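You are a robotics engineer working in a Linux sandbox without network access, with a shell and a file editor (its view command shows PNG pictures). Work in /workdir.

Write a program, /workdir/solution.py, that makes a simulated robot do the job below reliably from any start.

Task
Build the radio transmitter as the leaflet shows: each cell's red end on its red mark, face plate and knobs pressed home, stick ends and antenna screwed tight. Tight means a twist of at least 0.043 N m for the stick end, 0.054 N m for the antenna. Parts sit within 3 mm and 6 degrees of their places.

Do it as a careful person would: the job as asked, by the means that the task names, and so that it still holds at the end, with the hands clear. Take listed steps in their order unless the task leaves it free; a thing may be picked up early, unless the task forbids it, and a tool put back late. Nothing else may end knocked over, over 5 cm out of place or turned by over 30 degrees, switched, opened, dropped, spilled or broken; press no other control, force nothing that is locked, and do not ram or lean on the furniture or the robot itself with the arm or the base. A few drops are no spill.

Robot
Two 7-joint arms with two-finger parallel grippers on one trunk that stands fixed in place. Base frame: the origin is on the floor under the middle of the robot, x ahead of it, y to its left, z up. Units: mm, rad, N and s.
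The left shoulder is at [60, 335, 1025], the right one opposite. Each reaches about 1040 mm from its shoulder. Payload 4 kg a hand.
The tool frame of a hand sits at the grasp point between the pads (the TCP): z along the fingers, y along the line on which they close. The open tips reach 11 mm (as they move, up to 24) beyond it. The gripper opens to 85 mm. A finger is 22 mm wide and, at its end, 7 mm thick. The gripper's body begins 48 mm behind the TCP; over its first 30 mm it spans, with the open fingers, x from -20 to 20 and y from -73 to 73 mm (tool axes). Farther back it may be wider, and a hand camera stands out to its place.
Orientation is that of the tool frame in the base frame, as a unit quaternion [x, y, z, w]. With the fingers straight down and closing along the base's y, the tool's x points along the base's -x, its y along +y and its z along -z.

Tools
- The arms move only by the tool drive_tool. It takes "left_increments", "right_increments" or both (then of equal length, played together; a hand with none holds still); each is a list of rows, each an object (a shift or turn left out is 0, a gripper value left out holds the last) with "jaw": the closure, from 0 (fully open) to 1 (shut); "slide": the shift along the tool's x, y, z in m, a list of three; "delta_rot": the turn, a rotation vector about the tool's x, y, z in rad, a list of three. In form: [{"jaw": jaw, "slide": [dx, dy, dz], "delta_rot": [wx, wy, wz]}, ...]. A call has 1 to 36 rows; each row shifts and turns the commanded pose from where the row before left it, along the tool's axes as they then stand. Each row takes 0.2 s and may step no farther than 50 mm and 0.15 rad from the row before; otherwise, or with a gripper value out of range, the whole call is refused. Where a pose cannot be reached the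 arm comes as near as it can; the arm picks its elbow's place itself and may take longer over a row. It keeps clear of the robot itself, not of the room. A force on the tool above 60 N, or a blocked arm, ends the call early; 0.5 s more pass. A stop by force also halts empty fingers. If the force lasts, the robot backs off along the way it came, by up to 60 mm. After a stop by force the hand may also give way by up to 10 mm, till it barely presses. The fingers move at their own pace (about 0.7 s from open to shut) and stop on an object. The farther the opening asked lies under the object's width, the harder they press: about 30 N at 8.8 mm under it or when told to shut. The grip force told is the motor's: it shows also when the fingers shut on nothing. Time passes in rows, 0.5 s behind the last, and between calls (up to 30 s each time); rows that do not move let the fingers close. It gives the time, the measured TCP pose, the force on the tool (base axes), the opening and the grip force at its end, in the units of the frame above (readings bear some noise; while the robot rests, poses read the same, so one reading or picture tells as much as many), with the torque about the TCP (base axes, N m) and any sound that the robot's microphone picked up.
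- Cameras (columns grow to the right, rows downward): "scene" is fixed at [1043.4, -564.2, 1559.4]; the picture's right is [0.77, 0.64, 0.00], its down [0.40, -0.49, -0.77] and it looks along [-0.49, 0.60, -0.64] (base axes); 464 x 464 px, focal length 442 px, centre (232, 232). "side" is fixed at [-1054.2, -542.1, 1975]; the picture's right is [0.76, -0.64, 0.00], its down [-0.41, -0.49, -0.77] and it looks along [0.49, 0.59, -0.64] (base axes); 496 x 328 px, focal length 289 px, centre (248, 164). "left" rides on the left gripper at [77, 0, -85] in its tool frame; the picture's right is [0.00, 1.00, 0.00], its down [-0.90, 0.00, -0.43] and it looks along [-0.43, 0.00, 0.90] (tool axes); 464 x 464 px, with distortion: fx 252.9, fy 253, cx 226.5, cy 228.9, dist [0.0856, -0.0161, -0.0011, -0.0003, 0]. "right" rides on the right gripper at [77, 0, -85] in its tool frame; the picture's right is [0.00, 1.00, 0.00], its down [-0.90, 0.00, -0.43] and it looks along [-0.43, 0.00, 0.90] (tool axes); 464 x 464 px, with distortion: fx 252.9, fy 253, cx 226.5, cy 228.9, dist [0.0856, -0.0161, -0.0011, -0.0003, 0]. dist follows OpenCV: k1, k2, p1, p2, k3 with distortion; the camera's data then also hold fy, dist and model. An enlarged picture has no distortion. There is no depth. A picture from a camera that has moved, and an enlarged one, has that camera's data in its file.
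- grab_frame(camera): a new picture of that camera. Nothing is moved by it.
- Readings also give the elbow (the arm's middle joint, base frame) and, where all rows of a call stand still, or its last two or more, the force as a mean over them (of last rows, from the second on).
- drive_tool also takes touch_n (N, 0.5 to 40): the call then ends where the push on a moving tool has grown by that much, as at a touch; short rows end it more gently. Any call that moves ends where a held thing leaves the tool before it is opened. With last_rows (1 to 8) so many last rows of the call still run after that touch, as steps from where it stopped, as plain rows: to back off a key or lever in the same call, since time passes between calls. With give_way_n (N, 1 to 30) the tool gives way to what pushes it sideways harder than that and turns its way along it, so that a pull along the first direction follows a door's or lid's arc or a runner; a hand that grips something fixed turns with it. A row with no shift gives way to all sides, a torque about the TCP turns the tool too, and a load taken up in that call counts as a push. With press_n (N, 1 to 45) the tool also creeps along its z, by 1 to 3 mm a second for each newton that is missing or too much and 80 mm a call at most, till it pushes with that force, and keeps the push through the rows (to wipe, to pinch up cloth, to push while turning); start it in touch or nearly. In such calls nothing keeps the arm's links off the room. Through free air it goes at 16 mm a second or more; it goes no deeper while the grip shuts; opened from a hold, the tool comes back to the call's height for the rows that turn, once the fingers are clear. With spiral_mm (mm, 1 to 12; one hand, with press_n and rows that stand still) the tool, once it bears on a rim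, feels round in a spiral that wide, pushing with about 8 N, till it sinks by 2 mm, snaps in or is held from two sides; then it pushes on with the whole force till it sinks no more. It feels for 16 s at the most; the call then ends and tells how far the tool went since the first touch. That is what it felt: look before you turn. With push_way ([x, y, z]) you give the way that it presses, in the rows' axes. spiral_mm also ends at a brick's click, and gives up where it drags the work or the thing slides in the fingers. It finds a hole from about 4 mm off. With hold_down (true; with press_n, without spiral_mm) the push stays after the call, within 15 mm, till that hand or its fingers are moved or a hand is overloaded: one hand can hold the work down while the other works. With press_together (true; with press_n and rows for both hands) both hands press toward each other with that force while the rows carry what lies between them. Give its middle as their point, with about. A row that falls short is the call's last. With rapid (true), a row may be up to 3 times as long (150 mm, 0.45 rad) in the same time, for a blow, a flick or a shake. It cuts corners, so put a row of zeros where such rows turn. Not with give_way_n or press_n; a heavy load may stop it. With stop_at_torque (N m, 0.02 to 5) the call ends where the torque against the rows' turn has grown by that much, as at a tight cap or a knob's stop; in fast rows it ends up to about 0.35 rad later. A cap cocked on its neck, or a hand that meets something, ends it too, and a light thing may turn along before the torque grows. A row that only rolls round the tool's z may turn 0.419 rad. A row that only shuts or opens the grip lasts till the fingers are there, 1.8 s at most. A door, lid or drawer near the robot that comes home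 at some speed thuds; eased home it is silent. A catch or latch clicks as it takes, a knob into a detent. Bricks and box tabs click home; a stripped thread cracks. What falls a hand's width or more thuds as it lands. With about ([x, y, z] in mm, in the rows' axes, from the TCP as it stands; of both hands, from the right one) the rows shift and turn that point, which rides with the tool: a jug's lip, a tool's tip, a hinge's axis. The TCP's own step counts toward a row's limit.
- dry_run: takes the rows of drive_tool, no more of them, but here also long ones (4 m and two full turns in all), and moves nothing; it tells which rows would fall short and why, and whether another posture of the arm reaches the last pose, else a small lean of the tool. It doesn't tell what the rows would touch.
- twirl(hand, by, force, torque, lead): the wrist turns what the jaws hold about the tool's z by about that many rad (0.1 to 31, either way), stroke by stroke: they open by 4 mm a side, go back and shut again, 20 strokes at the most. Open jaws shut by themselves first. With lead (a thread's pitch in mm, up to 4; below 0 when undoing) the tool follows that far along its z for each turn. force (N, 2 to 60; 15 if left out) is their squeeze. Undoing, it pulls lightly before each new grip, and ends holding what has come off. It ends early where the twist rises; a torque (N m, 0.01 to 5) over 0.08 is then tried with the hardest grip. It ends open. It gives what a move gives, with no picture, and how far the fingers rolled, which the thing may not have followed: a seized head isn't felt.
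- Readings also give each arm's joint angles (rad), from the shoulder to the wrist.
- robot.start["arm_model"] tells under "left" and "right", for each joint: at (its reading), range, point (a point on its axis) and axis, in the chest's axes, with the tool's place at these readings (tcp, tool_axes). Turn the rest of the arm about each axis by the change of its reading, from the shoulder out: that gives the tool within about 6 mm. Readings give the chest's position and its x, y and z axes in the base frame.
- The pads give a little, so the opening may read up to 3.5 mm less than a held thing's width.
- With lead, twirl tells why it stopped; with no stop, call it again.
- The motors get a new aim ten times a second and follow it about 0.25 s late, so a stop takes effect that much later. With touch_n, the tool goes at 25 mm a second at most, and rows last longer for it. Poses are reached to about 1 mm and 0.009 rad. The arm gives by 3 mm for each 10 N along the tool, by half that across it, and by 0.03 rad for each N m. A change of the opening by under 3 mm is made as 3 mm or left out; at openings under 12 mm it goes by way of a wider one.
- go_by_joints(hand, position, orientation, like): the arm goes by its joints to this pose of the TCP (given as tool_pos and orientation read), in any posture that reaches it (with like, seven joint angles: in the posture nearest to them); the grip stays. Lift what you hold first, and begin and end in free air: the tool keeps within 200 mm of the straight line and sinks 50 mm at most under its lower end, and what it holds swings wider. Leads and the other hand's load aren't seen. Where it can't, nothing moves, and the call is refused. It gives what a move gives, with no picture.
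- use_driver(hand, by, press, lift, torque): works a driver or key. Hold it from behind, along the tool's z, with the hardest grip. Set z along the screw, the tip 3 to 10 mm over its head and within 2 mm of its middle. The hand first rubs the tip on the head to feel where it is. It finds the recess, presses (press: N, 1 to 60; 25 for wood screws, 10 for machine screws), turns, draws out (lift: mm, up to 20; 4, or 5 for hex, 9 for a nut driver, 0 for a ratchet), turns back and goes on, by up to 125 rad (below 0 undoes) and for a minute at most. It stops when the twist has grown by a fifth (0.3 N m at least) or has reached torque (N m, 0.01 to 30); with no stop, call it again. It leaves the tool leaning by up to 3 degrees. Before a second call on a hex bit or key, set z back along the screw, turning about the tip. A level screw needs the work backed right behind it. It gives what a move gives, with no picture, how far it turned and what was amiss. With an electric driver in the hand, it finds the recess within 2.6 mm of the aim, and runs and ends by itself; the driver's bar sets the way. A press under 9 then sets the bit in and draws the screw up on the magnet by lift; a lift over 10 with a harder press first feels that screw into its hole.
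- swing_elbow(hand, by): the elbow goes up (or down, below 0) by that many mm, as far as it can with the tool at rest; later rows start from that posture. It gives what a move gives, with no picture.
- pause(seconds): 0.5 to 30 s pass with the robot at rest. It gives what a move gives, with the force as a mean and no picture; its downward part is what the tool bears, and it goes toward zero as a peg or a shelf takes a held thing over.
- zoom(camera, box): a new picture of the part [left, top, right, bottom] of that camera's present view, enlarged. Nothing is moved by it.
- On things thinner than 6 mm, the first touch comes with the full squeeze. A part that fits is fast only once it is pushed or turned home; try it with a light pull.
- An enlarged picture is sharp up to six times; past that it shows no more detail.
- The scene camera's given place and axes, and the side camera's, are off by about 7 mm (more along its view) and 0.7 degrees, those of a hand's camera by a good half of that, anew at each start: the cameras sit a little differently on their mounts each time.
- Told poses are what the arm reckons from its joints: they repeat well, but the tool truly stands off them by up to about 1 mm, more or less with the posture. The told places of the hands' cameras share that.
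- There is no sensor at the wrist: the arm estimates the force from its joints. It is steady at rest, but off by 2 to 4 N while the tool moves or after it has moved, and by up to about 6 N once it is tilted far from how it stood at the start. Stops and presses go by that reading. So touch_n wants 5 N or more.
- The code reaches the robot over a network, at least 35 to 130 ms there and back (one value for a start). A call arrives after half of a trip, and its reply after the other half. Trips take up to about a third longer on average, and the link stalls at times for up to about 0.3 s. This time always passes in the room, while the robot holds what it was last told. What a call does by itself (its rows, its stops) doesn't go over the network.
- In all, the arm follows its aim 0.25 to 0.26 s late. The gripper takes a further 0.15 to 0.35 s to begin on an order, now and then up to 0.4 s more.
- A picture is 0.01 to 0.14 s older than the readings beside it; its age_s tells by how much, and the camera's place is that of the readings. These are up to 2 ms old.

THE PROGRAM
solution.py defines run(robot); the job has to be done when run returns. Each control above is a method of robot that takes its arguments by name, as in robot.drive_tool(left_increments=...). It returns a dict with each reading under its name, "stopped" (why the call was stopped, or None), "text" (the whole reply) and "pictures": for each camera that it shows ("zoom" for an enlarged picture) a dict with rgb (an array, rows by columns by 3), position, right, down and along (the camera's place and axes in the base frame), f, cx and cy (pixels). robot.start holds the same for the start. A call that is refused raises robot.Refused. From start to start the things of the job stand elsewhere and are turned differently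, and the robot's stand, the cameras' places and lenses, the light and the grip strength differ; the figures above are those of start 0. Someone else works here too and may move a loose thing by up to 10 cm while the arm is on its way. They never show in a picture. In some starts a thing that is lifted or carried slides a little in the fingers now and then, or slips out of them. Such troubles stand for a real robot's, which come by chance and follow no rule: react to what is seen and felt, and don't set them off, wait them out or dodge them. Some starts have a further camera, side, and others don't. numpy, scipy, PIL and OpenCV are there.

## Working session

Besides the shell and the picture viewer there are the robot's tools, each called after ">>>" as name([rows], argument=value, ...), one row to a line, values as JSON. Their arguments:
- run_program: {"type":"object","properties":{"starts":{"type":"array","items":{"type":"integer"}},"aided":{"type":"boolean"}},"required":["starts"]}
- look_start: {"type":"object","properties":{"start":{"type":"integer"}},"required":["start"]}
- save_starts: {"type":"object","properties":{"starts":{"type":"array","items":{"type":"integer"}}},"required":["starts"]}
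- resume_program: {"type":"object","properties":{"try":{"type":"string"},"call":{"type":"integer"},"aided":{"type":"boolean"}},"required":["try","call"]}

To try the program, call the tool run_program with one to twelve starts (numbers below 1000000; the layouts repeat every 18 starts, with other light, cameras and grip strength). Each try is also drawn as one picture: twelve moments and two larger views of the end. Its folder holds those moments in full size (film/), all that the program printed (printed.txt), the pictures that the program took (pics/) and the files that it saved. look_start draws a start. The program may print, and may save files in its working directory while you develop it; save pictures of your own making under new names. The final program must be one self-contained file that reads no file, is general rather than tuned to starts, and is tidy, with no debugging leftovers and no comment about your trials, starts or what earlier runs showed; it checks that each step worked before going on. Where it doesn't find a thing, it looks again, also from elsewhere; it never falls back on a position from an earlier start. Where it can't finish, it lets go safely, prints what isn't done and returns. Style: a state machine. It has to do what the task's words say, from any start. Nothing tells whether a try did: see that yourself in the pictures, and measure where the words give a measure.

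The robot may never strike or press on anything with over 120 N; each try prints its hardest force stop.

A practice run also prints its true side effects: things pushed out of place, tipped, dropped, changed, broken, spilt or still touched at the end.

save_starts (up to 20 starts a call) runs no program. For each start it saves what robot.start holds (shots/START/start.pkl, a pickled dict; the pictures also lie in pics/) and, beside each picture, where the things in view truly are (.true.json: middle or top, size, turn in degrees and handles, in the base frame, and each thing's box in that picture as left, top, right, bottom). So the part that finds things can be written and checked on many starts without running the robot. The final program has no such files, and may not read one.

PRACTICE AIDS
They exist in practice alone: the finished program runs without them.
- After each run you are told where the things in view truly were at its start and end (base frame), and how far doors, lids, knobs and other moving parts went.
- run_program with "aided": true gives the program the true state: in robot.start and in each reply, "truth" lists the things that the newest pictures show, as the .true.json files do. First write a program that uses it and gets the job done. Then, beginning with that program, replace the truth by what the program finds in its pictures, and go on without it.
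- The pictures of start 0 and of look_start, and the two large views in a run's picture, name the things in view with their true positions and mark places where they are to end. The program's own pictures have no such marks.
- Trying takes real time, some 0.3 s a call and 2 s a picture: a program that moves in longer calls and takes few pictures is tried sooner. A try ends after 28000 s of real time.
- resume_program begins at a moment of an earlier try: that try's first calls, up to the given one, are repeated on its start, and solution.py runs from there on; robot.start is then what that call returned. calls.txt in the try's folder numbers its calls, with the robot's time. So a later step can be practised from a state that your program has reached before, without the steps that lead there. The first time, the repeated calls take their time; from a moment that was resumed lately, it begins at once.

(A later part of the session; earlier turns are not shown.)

```bash
cd /workdir && cat src/d_arm.py src/g_crew.py
```

```text
# ---------------------------------------------------------------- the arms

SWIVEL = np.radians(25)
GIVE = 0.67  # how far a pressing tool is commanded beyond its place, for each newton


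def tip_length(width):
    """How far the finger tips stand beyond the TCP at this opening."""
    return np.sqrt(57.5 ** 2 - (width / 2 - 5.7) ** 2) - 32.7


def finger_points(width):
    tip, half = tip_length(width), width / 2
    one = np.vstack([block((-11, 11), (half, half + 7), (tip - 4, tip), 4.5),
                     block((-11, 11), (half, half + 7), (tip - 24, tip - 11), 7.5),
                     block((-8, 8), (half + 8, half + 12.5), (tip - 31, tip - 9), 5.5)])
    return np.vstack([one, one * [1, -1, 1]])


def hand_points(width):
    tip, half = tip_length(width), width / 2
    knuckle = block((-16, 16), (half + 10, half + 30), (tip - 55, tip - 36), 16)
    return np.vstack([knuckle, knuckle * [1, -1, 1], block((-18, 18), (-70, 70), (-70, -50), 20),
                      block((-54, -36), (-14, 14), (-120, -76), 20), block((66, 98), (-13, 13), (-105, -77), 17),
                      block((40, 86), (-44, 44), (-150, -122), 25), ring(38, -90, 12), ring(45, -180, 12)])


class Chain:
    """Closed-form inverse kinematics of an arm with a ball shoulder and a ball wrist."""

    def __init__(self, model, chest):
        points, axes = np.array(model['point'], float), np.array(model['axis'], float)
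        tool = np.array(model['tool_axes'], float).T
        self.shoulder = np.r_[points[0, :2], points[1, 2]] + chest
        self.upper, self.fore = norm(points[3] - points[1]), norm(points[5] - points[3])
        self.hand = norm(model['tcp'] - points[5])
        for i in range(6, -1, -1):
            back = spin(axes[i], -np.degrees(model['at'][i]))[:3, :3]
            axes[i + 1:], tool = axes[i + 1:] @ back.T, back @ tool
        self.signs = np.round([axes[i, 1 if i % 2 else 2] for i in range(7)])
        self.tool = np.round(tool)

    @staticmethod
    def euler(m):
        return (np.arctan2(m[..., 1, 2], m[..., 0, 2]), np.arccos(np.clip(m[..., 2, 2], -1, 1)),
                np.arctan2(m[..., 2, 1], -m[..., 2, 0]))

    def posture(self, poses):
        """The joint angles at these poses, and the distance from the shoulder to the wrist."""
        way = poses[..., :3, 3] - self.hand * poses[..., :3, 2] - self.shoulder
        span, way = norm(way, axis=-1, keepdims=True), unit(way)
        up = unit(Z - way * way[..., 2:])
        bend = up * np.cos(SWIVEL) + np.sign(self.shoulder[1]) * np.cross(up, way) * np.sin(SWIVEL)
        reach = np.clip(span, 150, self.upper + self.fore - 0.1)
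        along = (self.upper ** 2 - self.fore ** 2 + reach ** 2) / (2 * reach)
        elbow = along * way + np.sqrt(self.upper ** 2 - along ** 2) * bend
        upper, fore, hinge = unit(elbow), unit(reach * way - elbow), np.cross(bend, way)
        q1, q2, q3 = self.euler(np.stack([np.cross(hinge, upper), hinge, upper], -1))
        q5, q6, q7 = self.euler(np.stack([np.cross(hinge, fore), hinge, fore], -2) @ poses[..., :3, :3] @ self.tool.T)
        flip = abs(q5) > 2.1
        q5, q6, q7 = wrapped(q5 + np.pi * flip), np.where(flip, -q6, q6), wrapped(q7 + np.pi * flip)
        q4 = np.radians(angle_between(upper, fore))
        return np.stack([q1, q2, q3, q4, q5, q6, q7], -1) * self.signs, span[..., 0]

    def strain(self, poses):
        """How awkward these poses are; infinite where they should not be used."""
        joints, span = self.posture(poses)
        q5, q6, q7 = np.moveaxis(abs(joints[..., 4:]), -1, 0)
        spare = self.upper + self.fore - span
        excess = np.stack([(60 - spare) / 45, (400 - span) / 80, (q5 - 1.3) / 0.7, (0.6 - q6) / 0.4,
                           (q6 - 1.6) / 0.3, (q7 - 2.3) / 0.55])
        return np.where(excess.max(0) > 1, np.inf, (np.maximum(excess, 0) ** 2).sum(0))

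    def track(self, joints, poses):
        """The wrist's three joints, followed without a break from these angles through the poses."""
        wrists = [joints[4:]]
        for wrist in self.posture(np.array(poses))[0][:, 4:]:
            steps = wrapped(np.array([wrist, wrist * [1, -1, 1] + [np.pi, 0, np.pi]]) - wrists[-1])
            wrists.append(wrists[-1] + steps[abs(steps).sum(1).argmin()])
        return np.array(wrists)


class Arm:
    def __init__(self, robot, side):
        self.robot, self.side = robot, side
        self.chain = Chain(robot.start['arm_model'][side], robot.start['chest position'])
        self.heard = ''
        self.offset = np.zeros(3)  # added to the told positions, so that both arms agree
        self.read(robot.start)
        self.aim = self.pose
        self.told_mount = inv(self.pose) @ camera_pose(robot.start['pictures'][side])
        self.mount, self.balance = self.told_mount, np.full(3, 1 / 130, np.float32)
        self.outward = np.sign(self.chain.shoulder[1])
        self.rest = shift(self.chain.shoulder + [390, 50 * self.outward, -25]) @ spin(Z, 150 * self.outward) @ FLIPPED

    def read(self, reply):
        rotation = Rotation.from_quat(reply[self.side + '_orientation']).as_matrix()
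        self.pose = frame(rotation, reply[self.side + '_tool_pos'] + self.offset)
        self.joints = np.array(reply[self.side + '_joint angles'])
        self.width, self.squeeze = reply[self.side + '_width'], reply[self.side + '_grasp_force']
        self.heard += ' '.join(text for text in reply['text'].split('\n') if text.startswith('heard'))

    def correct(self, offset):
        self.offset = self.offset + offset
        self.pose, self.aim = shift(offset) @ self.pose, shift(offset) @ self.aim

    def follow(self, steps, **options):
        """Plays poses and openings (numbers) in turn; tells whether a touch or a search ended it."""
        for first in range(0, len(steps), 36):
            rows = []
            for step in steps[first:first + 36]:
                if np.ndim(step):
                    change, self.aim = inv(self.aim) @ step, step
                    rows.append({'slide': (change[:3, 3] / 1000).tolist(), 'delta_rot': turn_of(change).tolist()})
                else:
                    rows.append({'jaw': float(np.clip(1 - step / 85, 0, 1))})
            try:
                reply = self.robot.drive_tool(**{self.side + '_increments': rows}, **options)
            except self.robot.Refused as refusal:
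                self.aim = self.pose
                raise Setback(f'a move was refused: {refusal}')
            self.read(reply)
            short = 'out of reach' in reply['text']
            felt = 'touch_n' in options or 'press_n' in options
            self.aim = blend(self.aim, self.pose, 1 if short or reply['stopped'] or 'press_n' in options else 0.4)
            if short or (reply['stopped'] and not felt):
                raise Setback(f"the {self.side} arm {reply['stopped'] or 'fell short'}")
            if reply['stopped']:
                return True
        return False

    def go(self, goal, stride=40.0, **options):
        return self.follow(line(self.aim, goal, stride), **options)

    def settle(self, goal):
        """Goes to the goal, and again while the tool stands beside it."""
        for _ in range(3):
            self.go(goal, 8)
            if norm((self.pose - goal)[:2, 3]) < 0.5:
                return

    def grip(self, width):
        self.follow([width])

    def release(self, width):
        """Opens to this width, and farther if the fingers still bear on something between them."""
        self.grip(width)
        if self.squeeze > 5 and self.width > width - 1:
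            self.grip(self.width + 5)

    def press(self, force, steps=None, **options):
        """Pushes straight down with this force, at rest or through the given poses, and lets up again."""
        way = (-Z @ self.aim[:3, :3]).tolist()
        self.follow(steps or [self.aim] * 5, press_n=force, push_way=way, **options)
        try:
            self.jump(self.pose, self.joints)
        except Setback:
            self.aim = shift(0, 0, -GIVE * force) @ self.pose

    def snaps_under(self, *forces):
        """Pushes with these forces in turn till a snap has been heard, and tells whether one has."""
        for force in forces:
            if 'snap' not in self.heard:
                self.press(force)
        return 'snap' in self.heard

    def holds(self, width):
        return abs(self.width + 1 - width) < 3.5

    def jump(self, goal, joints=None):
        """Goes by the joints, into this posture or else the one that the plans count on."""
        joints = self.chain.posture(goal)[0] if joints is None else joints
        try:
            reply = self.robot.go_by_joints(
                hand=self.side, position=(goal[:3, 3] - self.offset).tolist(), like=joints.tolist(),
                orientation=Rotation.from_matrix(goal[:3, :3]).as_quat().tolist())
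        except self.robot.Refused as refusal:
            raise Setback(f'a move was refused: {refusal}')
        self.read(reply)
        self.aim = self.pose if reply['stopped'] else goal
        if reply['stopped']:
            raise Setback(f"the {self.side} arm {reply['stopped']}")

    def strain(self, poses):
        """How awkward these poses are, with the other arm at rest; infinite where they should not be used."""
        across = -self.outward * poses[..., 1, 3]
        return self.chain.strain(poses) + np.where(across > 190, np.inf, np.maximum(across, 0) / 200)

    def drawn_in(self, pose):
        """The pose, brought toward the shoulder if the arm would be stretched too far."""
        excess = self.chain.posture(pose)[1] - (self.chain.upper + self.chain.fore - 12)
        return shift(1.1 * max(excess, 0) * unit((self.chain.shoulder - pose[:3, 3]) * [1, 1, 0])) @ pose

    def glide(self, start, goal):
        """A straight path that leaves the wrist in its planned posture, or None."""
        lean = swing(start[:3, 2], goal[:3, 2])
        roll = np.degrees(turn_of(inv(lean @ start) @ goal)[2])
        for turn in (roll, roll - 360 * np.sign(roll)):
            tilt = turn_of(lean)
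            count = int(max(norm(goal[:3, 3] - start[:3, 3]) / 40, (norm(tilt) + abs(np.radians(turn))) / 0.13)) + 1
            path = [frame((spin(tilt, np.degrees(t)) @ start @ spin(Z, turn * t))[:3, :3],
                          (1 - t) * start[:3, 3] + t * goal[:3, 3]) for t in np.arange(1, count + 1) / count]
            wrists = self.chain.track(self.joints, path)
            if (abs(wrists).max(0) < [2.6, 1.98, 2.97]).all() and abs(np.diff(wrists, axis=0)).max() < 0.8 \
                    and abs(wrists[-1] - self.chain.posture(goal)[0][4:]).max() < 0.1:
                return path
        return None

    def fly(self, goal):
        path = self.glide(self.aim, goal)
        self.follow(path) if path else self.jump(goal)

    def picture(self, point=None, size=None):
        """An undistorted picture of the whole view, or of a square of this size round the point."""
        box = [0, 0, PIXELS, PIXELS]
        if point is not None:
            lens = self.robot.start['pictures'][self.side]
            local = at(inv(self.pose @ self.mount), point)
            ray, (k1, k2) = local[:2] / local[2], lens.get('dist', (0, 0))[:2]
            ray = ray * np.polyval([k2, k1, 1], min(ray @ ray, 2))
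            half = np.clip(lens['f'] * size / local[2] / 2, PIXELS / 12 + 1, PIXELS / 2)
            middle = np.clip(lens['f'] * ray + [lens['cx'], lens['cy']], half, PIXELS - half)
            box = np.r_[middle - half, middle + half].astype(int).tolist()
        return View(self, self.robot.zoom(camera=self.side, box=box)['pictures']['zoom'])

    def viewpoints(self, point, direction, distance):
        """The tool poses, one for each roll, at which the camera sees the point along this direction."""
        camera = shift(point - distance * unit(direction)) @ swing(Z, unit(direction))
        return np.array([camera @ spin(Z, roll) @ spin(X, -8) @ inv(self.mount) for roll in range(0, 360, 15)])


# ---------------------------------------------------------------- getting about and looking

OPEN = 85.0
LADEN_HEIGHT, EMPTY_HEIGHT, JUMP_HEIGHT = 60, 100, 190
FACING_DOWN = spin(Y, -25) @ spin(Z, 180) @ FLIPPED
# roll, heading and lean of the tool, and the camera's distance
CASE_VIEWS = [(180, 0, 25, 270), (90, -20, 25, 300), (10, 0, 12, 300), (260, -20, 25, 300)]


def slanted(degrees, count=8):
    """Downward directions that lean by this much to all sides."""
    return unit(ring(np.tan(np.radians(degrees)), -1, count))


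class Crew:
    """Both arms at the bench: one works while the other rests."""

    def __init__(self, robot):
        self.arms = [Arm(robot, side) for side in ('left', 'right')]
        self.bench = self.busy = None
        self.load = self.hold = None  # the thing in the busy hand, and its pose in the tool's frame

    def bulk(self, *widths):
        """Points on the hand at these openings, and on its load."""
        points = [part(width) for width in widths for part in (finger_points, hand_points)]
        return np.vstack(points + ([moved(self.hold, self.load.kind.skin)] if self.load else []))

    def roof(self):
        """The heights that a hand has to stay over on its way."""
        things = [thing for thing in self.bench.things if thing is not self.load]
        return np.maximum(widened(self.bench.heights(things), 12), UNKNOWN) + 8

    def over(self, heights, pose, points):
        return shift(0, 0, max(-self.bench.clearance(heights, pose, points), 0)) @ pose

    def travel(self, arm, goal, width=None):
        """Takes the hand up, across and down to the goal; on the way it opens to this width."""
        if self.busy not in (arm, None):
            self.withdraw()
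        self.busy = arm
        width = width or arm.width
        roof, points = self.roof(), self.bulk(arm.width, width)
        cruise = 0 if norm((goal - arm.aim)[:3, 3]) < 110 else LADEN_HEIGHT if self.load else EMPTY_HEIGHT
        opening = [width] * bool(abs(width - arm.width) > 1.5)
        for extra in range(0, 151, 25):
            heights = np.maximum(roof + extra, cruise)
            start, end = (arm.drawn_in(self.over(heights, pose, points)) for pose in (arm.aim, goal))
            path = arm.glide(start, end)
            if path is None:
                break
            if self.bench.clearance(roof, np.array(path), points).min() > -4:
                arm.follow(line(arm.aim, start) + opening + path + line(end, goal))
                return
        heights = np.full(GRID, JUMP_HEIGHT)
        start, end = (arm.drawn_in(self.over(heights, pose, np.zeros((1, 3)))) for pose in (arm.aim, goal))
        arm.follow(line(arm.aim, start) + opening)
        arm.jump(end)
        arm.go(goal)

    def stand_off(self, arm, tool, distance):
        """Takes the open hand to where it looks at what it would hold at this tool pose."""
        self.travel(arm, arm.drawn_in(self.over(self.roof(), tool @ shift(0, 0, -distance), self.bulk(OPEN))), OPEN)

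    def put_down(self):
        """Lowers the load, if there is one, till it rests on something, and lets it go."""
        if self.load:
            self.load = None
            self.busy.go(shift(0, 0, -200) @ self.busy.aim, 4, touch_n=6)
            self.busy.grip(self.busy.width + 10)

    def withdraw(self):
        if self.busy and self.bench:
            self.travel(self.busy, self.busy.rest, OPEN)

    def viewpoint(self, point, directions, distance, arms=None):
        """The arm and the tool pose that see the point best along one of these directions, or None."""
        heights = self.bench.heights([thing for thing in self.bench.things if norm(thing.middle - point) > 12])
        rays = point - np.arange(14, 140, 4.0)[:, None] * unit(directions)[:, None]
        hidden = self.bench.clearance(heights, np.eye(4), rays) < 0
        roof, points, best = self.roof(), self.bulk(OPEN), (np.inf, None)
        for arm, (direction, blocked) in product(arms or self.arms, zip(directions, hidden)):
            tools = arm.viewpoints(point, direction, distance)
            costs = arm.strain(tools) + 0.3 * abs(arm.chain.posture(tools)[0][:, 4:] - arm.joints[4:]).sum(1) \
                + np.where(self.bench.clearance(roof, tools, points) < 0, np.inf, 0) + (arm is not self.busy) + 5 * blocked
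            if costs.min() < best[0]:
                best = (costs.min(), (arm, tools[costs.argmin()]))
        return best[1]

    def look(self, point, directions, size, distance=240, arms=None):
        """An enlarged picture of the point along one of these directions, or None if no hand gets there."""
        found = self.viewpoint(point, directions, distance, arms)
        if found is None:
            return None
        self.travel(*found, OPEN)
        return self.busy.picture(point, size)

    def overview(self, spot):
        """A picture of all that lies round this spot of the board."""
        goal = shift(at(self.bench.board, [*spot, 200])) @ FACING_DOWN
        arm = min(self.arms, key=lambda arm: arm.strain(goal) + (arm is not self.busy))
        self.travel(arm, arm.drawn_in(goal), OPEN)
        return arm.picture()

    def calibrate(self):
        """Finds the case, and where each camera truly sits on its hand; gives the pictures of the case."""
        for arm in self.arms:
            arm.jump(arm.rest)
        self.bench = self.busy = None
        cases, views = [], []
        for arm in self.arms:
            goal = shift(560, 200 * arm.outward, 950) @ FACING_DOWN
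            self.travel(arm, goal) if self.bench else arm.fly(goal)
            self.busy, fingers = arm, []
            for width, size in ((14, 70), (OPEN, 135)):
                arm.grip(width)
                fingers.append(arm.picture(arm.pose[:3, 3], size))
            fit_mount(arm, fingers)
            self.bench = self.bench or Bench(self.find_case(arm))
            views = self.case_views(arm)
            cases.append(fit_mount_and_case(arm, fingers, views, self.bench.case))
        self.bench = Bench(blend(*cases, 0.5))
        for arm, case in zip(self.arms, cases):
            arm.correct((self.bench.case - case)[:3, 3])
        return views

    def find_case(self, arm):
        for x, y in product((600, 520, 680), (40, 200, -120)):
            arm.fly(arm.drawn_in(shift(x, y * arm.outward, 960) @ FACING_DOWN))
            view = arm.picture()
            score, pose = max((search(view, FRAMES, height) for height in range(704, 801, 8)), key=lambda found: found[0])
            if score > FOUND:
                return pose
        raise Setback('the case is not to be seen')

    def case_views(self, arm):
        middle, views = at(self.bench.case, [0, 0, 18]), []
        for roll, heading, lean, distance in CASE_VIEWS:
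            turn = spin(Z, arm.outward * heading) @ spin(Y, -lean) @ spin(Z, arm.outward * (roll - heading)) @ FLIPPED
            goal = shift(middle - at(turn @ arm.mount @ spin(X, 8), distance * Z)) @ turn
            if np.isfinite(arm.chain.strain(goal)):
                self.travel(arm, goal)
                views.append(arm.picture(middle, 250))
        return views


def finger_sights(fingers, mount):
    return [(view, finger_patches(min(view.width, OPEN)), lambda x: inv(mount(x)), lambda _, points: True)
            for view in fingers]


def fit_mount(arm, fingers):
    """Corrects the camera's place on the hand till the fingers are where the pictures show them."""
    across = np.arange(-14, 15)
    tools = scatter(inv(arm.told_mount), across, across, np.arange(-18, 19, 1.5), [-1, 0, 1])
    scores = sum(agreement(view, patches, tools, 0.5) for view, patches, _, _ in finger_sights(fingers, None))
    guess = inv(tools[scores.argmax()])
    x, support = align(finger_sights(fingers, lambda x: nudge(x) @ guess), [3, 3, 3, 0.4, 0.4, 0.4], (1.5, 1.2, 1, 0.7, 0.5))
    arm.mount = nudge(x) @ guess
    if support < 0.4:
        raise Setback(f'the {arm.side} camera does not show its fingers')


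def fit_mount_and_case(arm, fingers, views, guess):
    """Turns the camera about the fingers till all its pictures agree on one pose of the case, and gives that."""
    if len(views) < 2:
        raise Setback(f'the {arm.side} camera does not get round the case')
    across, first = np.arange(-10, 11), arm.mount
    cases = scatter(guess, across, across, [-8, -4, 0, 4, 8], [-2, -1, 0, 1, 2])
    guess = cases[agreement(views[0], FRAMES, inv(views[0].camera) @ cases, 0.8).argmax()]

    def mount(x):
        return about([11, 0, 5], nudge(x[:6])) @ first

    def case(x):
        return guess @ nudge([*x[6:9], 0, 0, x[9]])

    sights = [(view, CASE, lambda x, tool=view.tool: inv(tool @ mount(x)) @ case(x), View.shows) for view in views]
    x, support = align(finger_sights(fingers, mount) + sights, [0.03] * 3 + [1, 1, 1, 5, 5, 5, 2], (4, 3, 3, 2, 1.5, 1, 0.7))
    if support < 0.5:
        raise Setback(f'the {arm.side} camera does not show the case')
    arm.mount = mount(x)
    wood = moved(case(x), corners(range(-150, 111, 10), (-104, -100, 100, 104), [0]))
    arm.balance = np.float32(WOOD / np.nanmedian(np.vstack([view.colours(wood) for view in views]), axis=0))
    return case(x)


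def red_ends(views, case):
    """For each cell's bay, to which side along the case's y its red mark lies."""
    def redness(bay, side):
        mark = moved(case, corners(range(-6, 7, 2), range(-4, 5, 2), [10]) + [bay[0], bay[1] + 27 * side, 0])
        red, green, _ = np.nanmean(np.vstack([view.colours(mark) for view in views]), axis=0)
        return red / green

    return [max((-1, 1), key=lambda side: redness(bay, side)) for bay in BAYS]
```

```bash
cd /workdir && cat src/f_plan.py src/e_bench.py
```

```text
# ---------------------------------------------------------------- planning

LEANS = np.arange(-13, 15) * 90 / 7
GOOD_ENOUGH, DETOUR = 5.0, 3.0
WIDE_GAP, NARROW_GAP, RELEASE_GAP = 5.0, 2.5, 2.0


@dataclass
class Move:
    """One hand takes a thing at one tool pose and lets it go at another."""
    thing: Thing
    arm: Arm
    take: np.ndarray
    put: np.ndarray
    width: float
    gap: float          # between each open finger and the thing
    cost: float         # infinite if it can't be made
    to_seat: bool
    rise: float = 0.0   # how far over its place the thing has to be let go


@cache
def grasps(kind):
    """Tool poses in the kind's frame, the widths there, and how poor each grasp is."""
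    found = []
    for axis, width in zip((X, Y, Z), kind.widths):
        if not width:
            continue
        endwise = axis is Z
        ahead = X if endwise else -Z
        signs = (1, -1) if endwise or kind.turns == 1 else (1,)
        leans = [0] if endwise and kind.turns == ROUND else LEANS
        holds = [kind.middle[2]] if endwise else kind.holds
        for sign, lean, (i, hold), (j, depth) in product(signs, leans, enumerate(holds), enumerate(kind.depths)):
            tool = shift(*kind.solids[-1].mean(0)[:2], hold) @ spin(axis, lean) \
                @ frame(np.c_[np.cross(sign * axis, ahead), sign * axis, ahead], 0) @ shift(0, 0, depth - tip_length(width))
            skin = moved(inv(tool), kind.skin)
            if ((skin[:, 2] < -42) & (abs(skin[:, 0]) < 24)).any():
                continue
            found.append((tool, width, 0.3 * i + 0.6 * j ** 2))
            slant = float(tool[2, 0] * tool[2, 2])
            corner_ways = () if kind.turns != ROUND else (1, -1) if endwise else (np.sign(slant),) * (abs(slant) > 0.35)
            found += [(tool @ shift(way * (3.5 + 0.65 * depth), 0, 0), width, 0.3 * (1 + i + j)) for way in corner_ways]
    return tuple(map(np.array, zip(*found)))


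def variants(kind, pose):
    """The poses that look the same as this one; of a round thing, the first has its y axis level."""
    if kind.turns == ROUND:
        pose = pose @ spin(Z, np.degrees(np.arctan2(pose[2, 1], pose[2, 0])))
    return np.array([pose @ spin(Z, 360 * i / kind.turns) for i in range(kind.turns)])


class Planner:
    """Finds the ways to move one thing among the others."""

    def __init__(self, arms, bench, thing, ignored=None):
        self.arms, self.bench, self.thing, self.kind = arms, bench, thing, thing.kind
        self.heights = bench.heights([other for other in bench.things if other not in (thing, ignored)])
        self.tight, self.roomy, self.coarse = (widened(self.heights, margin) for margin in (1, 4, 7))

    def fingers(self, heights, tools, width, gap):
        return self.bench.clearance(heights, tools, np.vstack([finger_points(width), finger_points(width + 2 * gap)]))

    def hover(self, pose, tools, width):
        """The tool poses raised till the finger tips are well clear of the thing at this pose."""
        tips = moved(tools, oblong(11, width / 2 + 7, tip_length(width)))[..., 2].min(-1)
        risk = -self.bench.clearance(UNKNOWN, tools, hand_points(width + 10))
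        lifted = tools.copy()
        lifted[..., 2, 3] += np.maximum(moved(pose, self.kind.points)[:, 2].max() + 14 - tips,
                                        np.maximum(risk, self.kind.entry + 18))
        return lifted

    def margins(self, tools, width, gap, drop):
        """How far each tool pose has to be raised for the fingers to stay free, and the room under the hand."""
        rise = np.maximum((2 if drop else 0.7) - self.fingers(self.tight, tools, width, gap), 0)
        return rise, self.bench.clearance(self.coarse, tools, hand_points(width + 2 * gap))

    def costs(self, pose, tools, width, gap, drop):
        """For each arm and tool pose, the cost of holding the thing so at this pose."""
        costs = np.array([arm.strain(tools) for arm in self.arms])
        use = np.isfinite(costs).any(0)
        tools = tools[use]
        lifted = self.hover(pose, tools, width)
        costs[:, use] = np.maximum(costs[:, use], [arm.strain(lifted) for arm in self.arms])
        rise, hand = self.margins(tools, width, gap, drop)
        room = self.fingers(self.roomy, tools, width, gap) + rise
        risk = self.bench.clearance(UNKNOWN, tools, hand_points(width + 2 * gap))
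        sight = unit(tip_length(width) * Z - self.arms[0].mount[:3, 3]) @ tools[:, 2, :3].T
        costs[:, use] += np.where((rise > drop) | (hand < 4), np.inf, 0) + 0.2 * rise \
            + np.clip((2.5 - room) / 3, 0, 0.8) + np.clip((20 - hand) / 20, 0, 1) + np.maximum(10 - risk, 0) / 6 \
            + 1.2 * (1 + sight) + (angle_between(tools[:, :3, 2], -Z) / 50) ** 2 + 5 * abs(tools[:, 2, 1])
        return costs

    def options(self, pose, gap, drop=0.0):
        """The costs by arm, grasp and variant of holding the thing at this pose, and the tool poses."""
        poses, widths, _ = grasps(self.kind)
        tools = variants(self.kind, pose) @ poses[:, None]
        costs = np.full((len(self.arms), *tools.shape[:2]), np.inf)
        likely = (tools[..., 2, 2] < -0.56) & (abs(tools[..., 2, 1]) < 0.42)
        for width in np.unique(widths):
            use = likely & (widths == width)[:, None]
            if use.any():
                costs[:, use] = self.costs(pose, tools[use], width, gap, drop)
        return costs, tools

    def stations(self):
        """Poses at free spots of the board where the thing may be set down."""
        kind, stations = self.kind, []
        room = cv2.distanceTransform(np.uint8(self.heights == 0), cv2.DIST_L2, 3)
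        worth = np.where(room > min(kind.size / 2, 25) + 10, np.minimum(room, 40) - 0.03 * abs(CELL_Y) - 0.08 * CELL_X, -np.inf)
        rests = [*kind.rests[:2], *[FLIPPED] * (kind.turns == ROUND and kind.mark is not None)]
        turns = [spin(Z, yaw) @ rest for rest in rests
                 for yaw in (np.arange(0, 360 / kind.turns, 15) if abs(rest[2, 2]) > 0.5 else range(0, 360, 30))]
        for _ in range(0 if kind is PLATE else 6):
            cell = np.unravel_index(worth.argmax(), GRID)
            if np.isfinite(worth[cell]):
                spot = np.array([CELL_X[cell], CELL_Y[cell], 0])
                worth[np.hypot(CELL_X - spot[0], CELL_Y - spot[1]) < 75] = -np.inf
                for turn in turns:
                    foot = np.r_[at(turn, kind.middle)[:2], moved(turn, kind.points)[:, 2].min()]
                    if self.bench.clearance(self.roomy, self.bench.board @ shift(spot - foot) @ turn, kind.points) > -1:
                        stations.append(self.bench.board @ shift(spot - foot) @ turn)
        return stations

    def takes(self, gap, failures):
        """The options where the thing lies; tool poses like those that have failed cost more."""
        costs, tools = self.options(self.thing.pose, gap)
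        for failure in failures:
            likeness = np.einsum('...ij,ij', tools[..., :3, :3], failure[:3, :3]) - 3
            costs += 2.5 * np.exp(6 * likeness - norm(tools[..., :3, 3] - failure[:3, 3], axis=-1) / 25)
        return costs + grasps(self.kind)[2][:, None], tools

    def cheapest(self, start, targets, onward, gap):
        totals = start[0].min(2) + np.array([costs.min(2) for costs, _ in targets]) + np.reshape(onward, (-1, 1, 1))
        target, arm, grasp = np.unravel_index(totals.argmin(), totals.shape)
        take, put = (tools[grasp, costs[arm, grasp].argmin()] for costs, tools in (start, targets[target]))
        return Move(self.thing, self.arms[arm], take, put, grasps(self.kind)[1][grasp], gap, totals.min(), onward[target] == 0)

    def to_seat(self, seat, gap, failures):
        """The first move on the cheapest way to the seat, with up to two stops between."""
        start, targets = self.takes(gap, failures), [self.options(seat, RELEASE_GAP, self.kind.drop)]
        move = self.cheapest(start, targets, [0], gap)
        if move.cost < GOOD_ENOUGH or not np.isfinite(start[0]).any():
            return move
        targets += [self.options(station, WIDE_GAP) for station in self.stations()]
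        costs = np.array([costs.min(2) for costs, _ in targets])
        links = np.array([(cost + costs + grasps(self.kind)[2]).min((1, 2)) for cost in costs]) + DETOUR
        onward = np.r_[0, links[1:, 0]]
        return self.cheapest(start, targets, np.r_[0, (links[1:] + onward).min(1)], gap)

    def away_from(self, point, gap, failures):
        """A move that takes the thing well away from the point, without changing the way that it rests."""
        stations = self.stations() + [self.thing.pose]
        onward = [np.inf if norm(pose[:2, 3] - point[:2]) < 140 else DETOUR + abs(pose[2, 2] - self.thing.pose[2, 2])
                  for pose in stations]
        return self.cheapest(self.takes(gap, failures), [self.options(pose, WIDE_GAP) for pose in stations], onward, gap)

    def upright_grips(self, seat, gap):
        """The options at the seat that grip the thing near its top, with little lean."""
        costs, tools = self.options(seat, gap)
        poses, widths, poor = grasps(self.kind)
        good = (poses[:, 2, 2] < -0.75) & (widths == self.kind.widths[1])
        return np.where(good[:, None], costs + poor[:, None], np.inf), tools

    def stroke(self, seat):
        """The arm, the tool pose and the angle of the best clockwise stroke about the seat's axis."""
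        costs, tools = self.upright_grips(seat, 4)
        best = (np.inf, None, None, None)
        for steps in range(2, 8):
            totals = np.max([np.roll(costs, i, 2) for i in range(steps + 1)], 0) + 16 / steps
            arm, grasp, variant = np.unravel_index(totals.argmin(), totals.shape)
            if totals.min() < best[0]:
                best = (totals.min(), self.arms[arm], tools[grasp, variant], steps * 360 / ROUND)
        if best[1] is None:
            raise Setback(f'no hand can turn the {self.kind.name}')
        return best[1:]

    def push(self, seat):
        """The arm and the tool pose at which the shut finger tips bear on the top of the seated thing."""
        costs, tools = self.upright_grips(seat, RELEASE_GAP)
        costs = costs + 8 * (1 + tools[..., 2, 2])
        if not np.isfinite(costs.min()):
            raise Setback(f'no hand can press the {self.kind.name}')
        arm, grasp, variant = np.unravel_index(costs.argmin(), costs.shape)
        tool, knob = tools[grasp, variant], self.kind.solids[-1]
        corner = at(tool, [-8.5 * np.clip(tool[2, 0] / 0.15, -1, 1), 0, tip_length(0)])
        return self.arms[arm], shift(at(seat, [*knob.mean(0)[:2], knob[:, 2].max()]) - corner) @ tool


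def next_move(arms, bench, thing, seat, failures):
    """The move that brings the thing nearer to its seat, or else one that takes a neighbour out of its way."""
    planner = Planner(arms, bench, thing)
    for gap in (WIDE_GAP, NARROW_GAP):
        move = planner.to_seat(seat, gap, failures)
        if np.isfinite(move.cost):
            return move
    neighbours = [other for other in bench.things if not other.fitted and other is not thing
                  and norm(other.middle - thing.middle) < 135]
    for other in sorted(neighbours, key=lambda other: norm(other.middle - thing.middle)):
        if np.isfinite(Planner(arms, bench, thing, other).to_seat(seat, NARROW_GAP, failures).cost):
            for gap in (WIDE_GAP, NARROW_GAP):
                move = Planner(arms, bench, other).away_from(thing.middle, gap, failures)
                if np.isfinite(move.cost):
                    return move
    raise Setback(f'there is no way to take hold of the {thing.kind.name}')


# ---------------------------------------------------------------- the bench and what lies on it

GRID = np.array([900, 1100])
CELL_X, CELL_Y = np.indices(GRID) - GRID[:, None, None] / 2
# how high other people's things may stand beside and behind the board
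UNKNOWN = np.float32(np.maximum(np.interp(abs(CELL_Y) - BOARD[:, 1].max(), [2, 16, 36, 52, 110], [TABLE, 45, 55, 95, 105]),
                                np.interp(CELL_X - BOARD[:, 0].max(), [55, 160], [TABLE, 95])))
# spreads of the fits: of a first guess, of a new thing, of one that lies flat, of one seen before, ...
ROUGH, LOOSE = (8, 8, 2, 4, 4, 25), (8, 8, 4, 10, 10, 25)
FLAT, NEARBY = (4, 4, 0.15, 0.2, 0.2, 10), (4, 4, 0.2, 0.3, 0.3, 8)
# ... of one in the hand, of one in its seat, and of the case
IN_HAND, IN_SEAT, IN_NEST = (1.5, 0.3, 1.5, 0.7, 5, 0.7), (0.8, 0.8, 1, 1.5, 1.5, 2), (1.5, 1.5, 1.5, 0.1, 0.1, 1)
SURE, FOUND = 0.7, 0.5  # the least scores of a fit and of a search


def heights_of(tops):
    """A map in the board's frame, one cell a mm, of how high these convex things stand."""
    heights = np.full(GRID, TABLE, np.float32)
    for top in sorted(tops, key=lambda points: points[:, 2].max()):
        cells = np.rint(top[:, :2] + GRID / 2).astype(np.int32)[:, ::-1]
        cv2.fillConvexPoly(heights, cv2.convexHull(np.ascontiguousarray(cells)), float(top[:, 2].max()))
    return heights


def widened(heights, margin):
    return cv2.dilate(heights, cv2.getStructuringElement(cv2.MORPH_ELLIPSE, (2 * margin + 1,) * 2))


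def look_up(heights, points):
    cells = np.clip(points[..., :2] + GRID / 2 + 0.5, 0, GRID - 1).astype(int)
    return heights[cells[..., 0], cells[..., 1]]


def blobs(view, kind, hidden, height):
    """The points at this height where the view has a patch of the kind's colour and size."""
    mask = np.uint8(view.map(kind.colour) * (1 - hidden) > 0.35)
    if kind is DISPLAY:
        mask = cv2.morphologyEx(mask, cv2.MORPH_CLOSE, np.ones((13, 13), np.uint8))
    extent = np.sort(np.ptp(kind.solids[0], axis=0))
    for contour in cv2.findContours(mask, cv2.RETR_CCOMP, cv2.CHAIN_APPROX_NONE)[0]:
        pixel, size, _ = cv2.minAreaRect(contour)
        point = view.ground(np.array(pixel), height)
        short, long = np.sort(size) * at(inv(view.camera), point)[2] / view.f
        if 0.6 * extent[0] < short < 1.9 * extent[1] and 0.4 < long / extent[2] < 1.9 and cv2.contourArea(contour, True) < 0:
            yield point


def mark_evidence(views, thing):
    """1 if the pictures show the thing's mark where its pose puts it, -1 if they don't, 0 if they can't."""
    mark, votes = thing.kind.mark, 0
    for view in views if mark else ():
        to_camera = inv(view.camera) @ thing.pose
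        for _, points, pixels, _ in trace(view, [mark], to_camera, View.shows):
            centre = mark.points.mean(0)
            inside, outside = (view.pixels(moved(to_camera, points + step * unit(points - centre))) for step in (-1.5, 1.6))
            if np.percentile(norm(inside - outside, axis=1), 10) > 2:
                inside, outside = (np.nan_to_num([view.read(view.rgb[..., i], side).mean() for i in range(3)])
                                   for side in (inside, outside))
                votes += 1 if norm(inside - outside) > 0.2 * norm(outside) else -1
    return np.sign(votes)


def flute_pattern(view, kind, seat):
    """The light and dark of the flutes that face the camera, along the girth of the seated part."""
    _, radius, low, high = kind.flutes
    pose = fit([view], kind.outlines, seat, IN_SEAT)[0]
    x, y, _ = at(inv(seat), view.camera[:3, 3])
    angles, heights = np.meshgrid(np.arctan2(y, x) + np.linspace(-0.9, 0.9, 100), np.linspace(low, high, 12))
    points = np.stack([radius * np.cos(angles), radius * np.sin(angles), heights], -1)
    profile = np.nan_to_num(view.colours(moved(pose, points))).sum((0, 2))
    return unit(gaussian_filter1d(profile, 1.5) - gaussian_filter1d(profile, 7))


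class Bench:
    def __init__(self, case):
        self.case = self.board = case
        self.things = []

    def local(self, points):
        return moved(inv(self.board), points)

    def move_case(self, motion):
        self.case = motion @ self.case
        for thing in self.things:
            if thing.fitted:
                thing.pose = motion @ thing.pose

    def heights(self, things):
        return heights_of(BOARD_TOPS + [self.local(moved(self.case, top)) for top in CASE_TOPS]
                          + [self.local(solid) for thing in things for solid in thing.solids])

    def floor(self, without=None):
        """The heights of all that a small part may lie on."""
        return self.heights([thing for thing in self.things
                             if (thing.fitted or thing.kind is PLATE) and thing is not without])

    def clearance(self, heights, poses, points):
        """For each pose, how far these points that ride with it stay over the heights."""
        points = moved(inv(self.board) @ poses, points)
        return (points[..., 2] - look_up(heights, points)).min(-1)

    def sight(self, heights, load=None):
        """A test of which points a view shows past the hand, its load and things of these heights."""
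        def shows(view, local):
            rays = local[:, None] - np.arange(3, 60, 2.5)[:, None] * unit(local)[:, None]
            free = view.shows(local) & (self.clearance(heights, view.camera, rays) > -1)
            if load is not None:
                cover = view.stencil([moved(inv(view.camera), solid) for solid in load.solids], 4)
                free &= view.read(cover, view.pixels(local)) < 0.5
            return free
        return shows

    def level(self, floor, point):
        return self.board[2, 3] + np.median(look_up(floor, self.local(point + ring(4, 0, 7))))

    def rested(self, kind, turn, eye, point, floor):
        """The pose, turned so, in which the kind rests with its first solid on the ray from the eye to the point."""
        points, centre = moved(turn, kind.points), at(turn, kind.solids[0].mean(0))
        for _ in range(2):
            height = self.level(floor, point) + centre[2] - points[:, 2].min()
            point = eye + (point - eye) * (height - eye[2]) / (point - eye)[2]
        return shift(point - centre) @ turn

    def flattened(self, thing, floor):
        """The pose in which the thing lies flat, if it is near one."""
        kind, up = thing.kind, Z @ thing.pose[:3, :3]
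        ups = np.vstack([np.eye(3), -np.eye(3)])
        if kind.turns == ROUND and abs(up[2]) < 0.5:
            slope = kind.rests[-1][2, 2]
            ups = np.array([np.r_[unit(up[:2]) * np.sqrt(1 - slope ** 2), slope]])
        up = thing.pose[:3, :3] @ ups[(ups @ up).argmax()]
        pose = about(thing.middle, swing(up, Z)) @ thing.pose
        sink = self.level(floor, thing.middle) - moved(pose, kind.points)[:, 2].min()
        return shift(0, 0, sink) @ pose if abs(sink) < 5 and angle_between(up, Z) < 9 else None

    def refine(self, views, kind, guess, floor):
        """A score, and the thing as these views show it near the guess; lying flat counts as likelier."""
        shows = self.sight(floor)
        pose, score = fit(views, kind.outlines, guess, LOOSE, shows=shows)
        for flat in [self.flattened(Thing(kind, near), floor) for near in (pose, guess)]:
            if flat is not None:
                flat, support = fit(views, kind.outlines, flat, FLAT, shows=shows)
                if support + 0.15 > score:
                    pose, score = flat, support + 0.15
        return score, Thing(kind, pose)

    def recognise(self, views, kind, point, floor):
        """The ways in which a thing of this kind may lie near the point, as scores and things, the best first."""
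        def ranked(turns):
            poses = (self.rested(kind, turn, views[0].camera[:3, 3], point, floor) for turn in turns)
            fits = (fit(views[:1], kind.outlines, pose, ROUGH, (5, 3, 1.5)) for pose in poses)
            return [pose for pose, _ in sorted(fits, key=lambda found: -found[1])]

        def best_of(poses):
            return max((self.refine(views, kind, pose, floor) for pose in poses), key=lambda found: found[0])

        poses = []
        for rest, tip in product(kind.rests, self.tips(point, kind.size)):
            period = 360 / kind.turns if rest is UPRIGHT else 180 if kind.mark else 360
            poses += ranked(tip @ spin(Z, yaw) @ rest for yaw in np.arange(0, period, 18))[:2]
        best = best_of(poses)
        if best[0] < 1:
            tilted = [spin(axis, 20) @ frame(pose[:3, :3], 0) for axis in ring(1, 0, 6) for pose in poses]
            best = max(best, best_of(ranked(tilted)[:3]), key=lambda found: found[0])
        return self.weigh(views, best[1], floor)

    def weigh(self, views, thing, floor):
        """Of the thing and its twins, those that the views leave possible, with their scores, the best first."""
        kind = thing.kind
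        ways = [self.refine(views, kind, thing.pose @ about(kind.middle, twin), floor) for twin in (UPRIGHT, *kind.twins)]
        odds = np.array([score + 0.3 * mark_evidence(views, way) for score, way in ways])
        return [ways[i] for i in np.argsort(-odds) if odds[i] > odds.max() - 0.15]

    def overhang(self, point):
        """How far the point lies beyond the board's edges along x and y, and to which sides."""
        offset = (self.local(point[None])[0] - BOARD.mean(0))[:2]
        return abs(offset) - np.ptp(BOARD, axis=0)[:2] / 2, np.sign(offset)

    def beyond_board(self, point):
        return norm(np.maximum(self.overhang(point)[0], 0))

    def tips(self, point, size):
        """How a thing of this size may lean at the point: not at all, or over an edge of the board."""
        return [UPRIGHT] + [spin(np.cross(Z, side * way), 17) for excess, side, way
                            in zip(*self.overhang(point), self.board[:3, :2].T) if -8 < excess < 0.9 * size]

    def leads(self, view, kind, thorough):
        """Points where a thing of this kind may lie that is not known yet; at first only on the bare board."""
        known = [thing for thing in self.things if not thorough or thing.kind.colour == kind.colour
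                 or not (thing.fitted or thing.kind is PLATE)]
        solids = [solid for thing in known for solid in thing.solids] + [moved(self.case, CASE[0].points)] * (not thorough)
        hidden = np.maximum(view.hand(), view.stencil([moved(inv(view.camera), solid) for solid in solids], 1))
        points = blobs(view, kind, hidden, self.board[2, 3] + (30 if kind.colour == 'black' else 8))
        return sorted((point for point in points if self.beyond_board(point) < (160 if thorough else 35)),
                      key=self.beyond_board)
```

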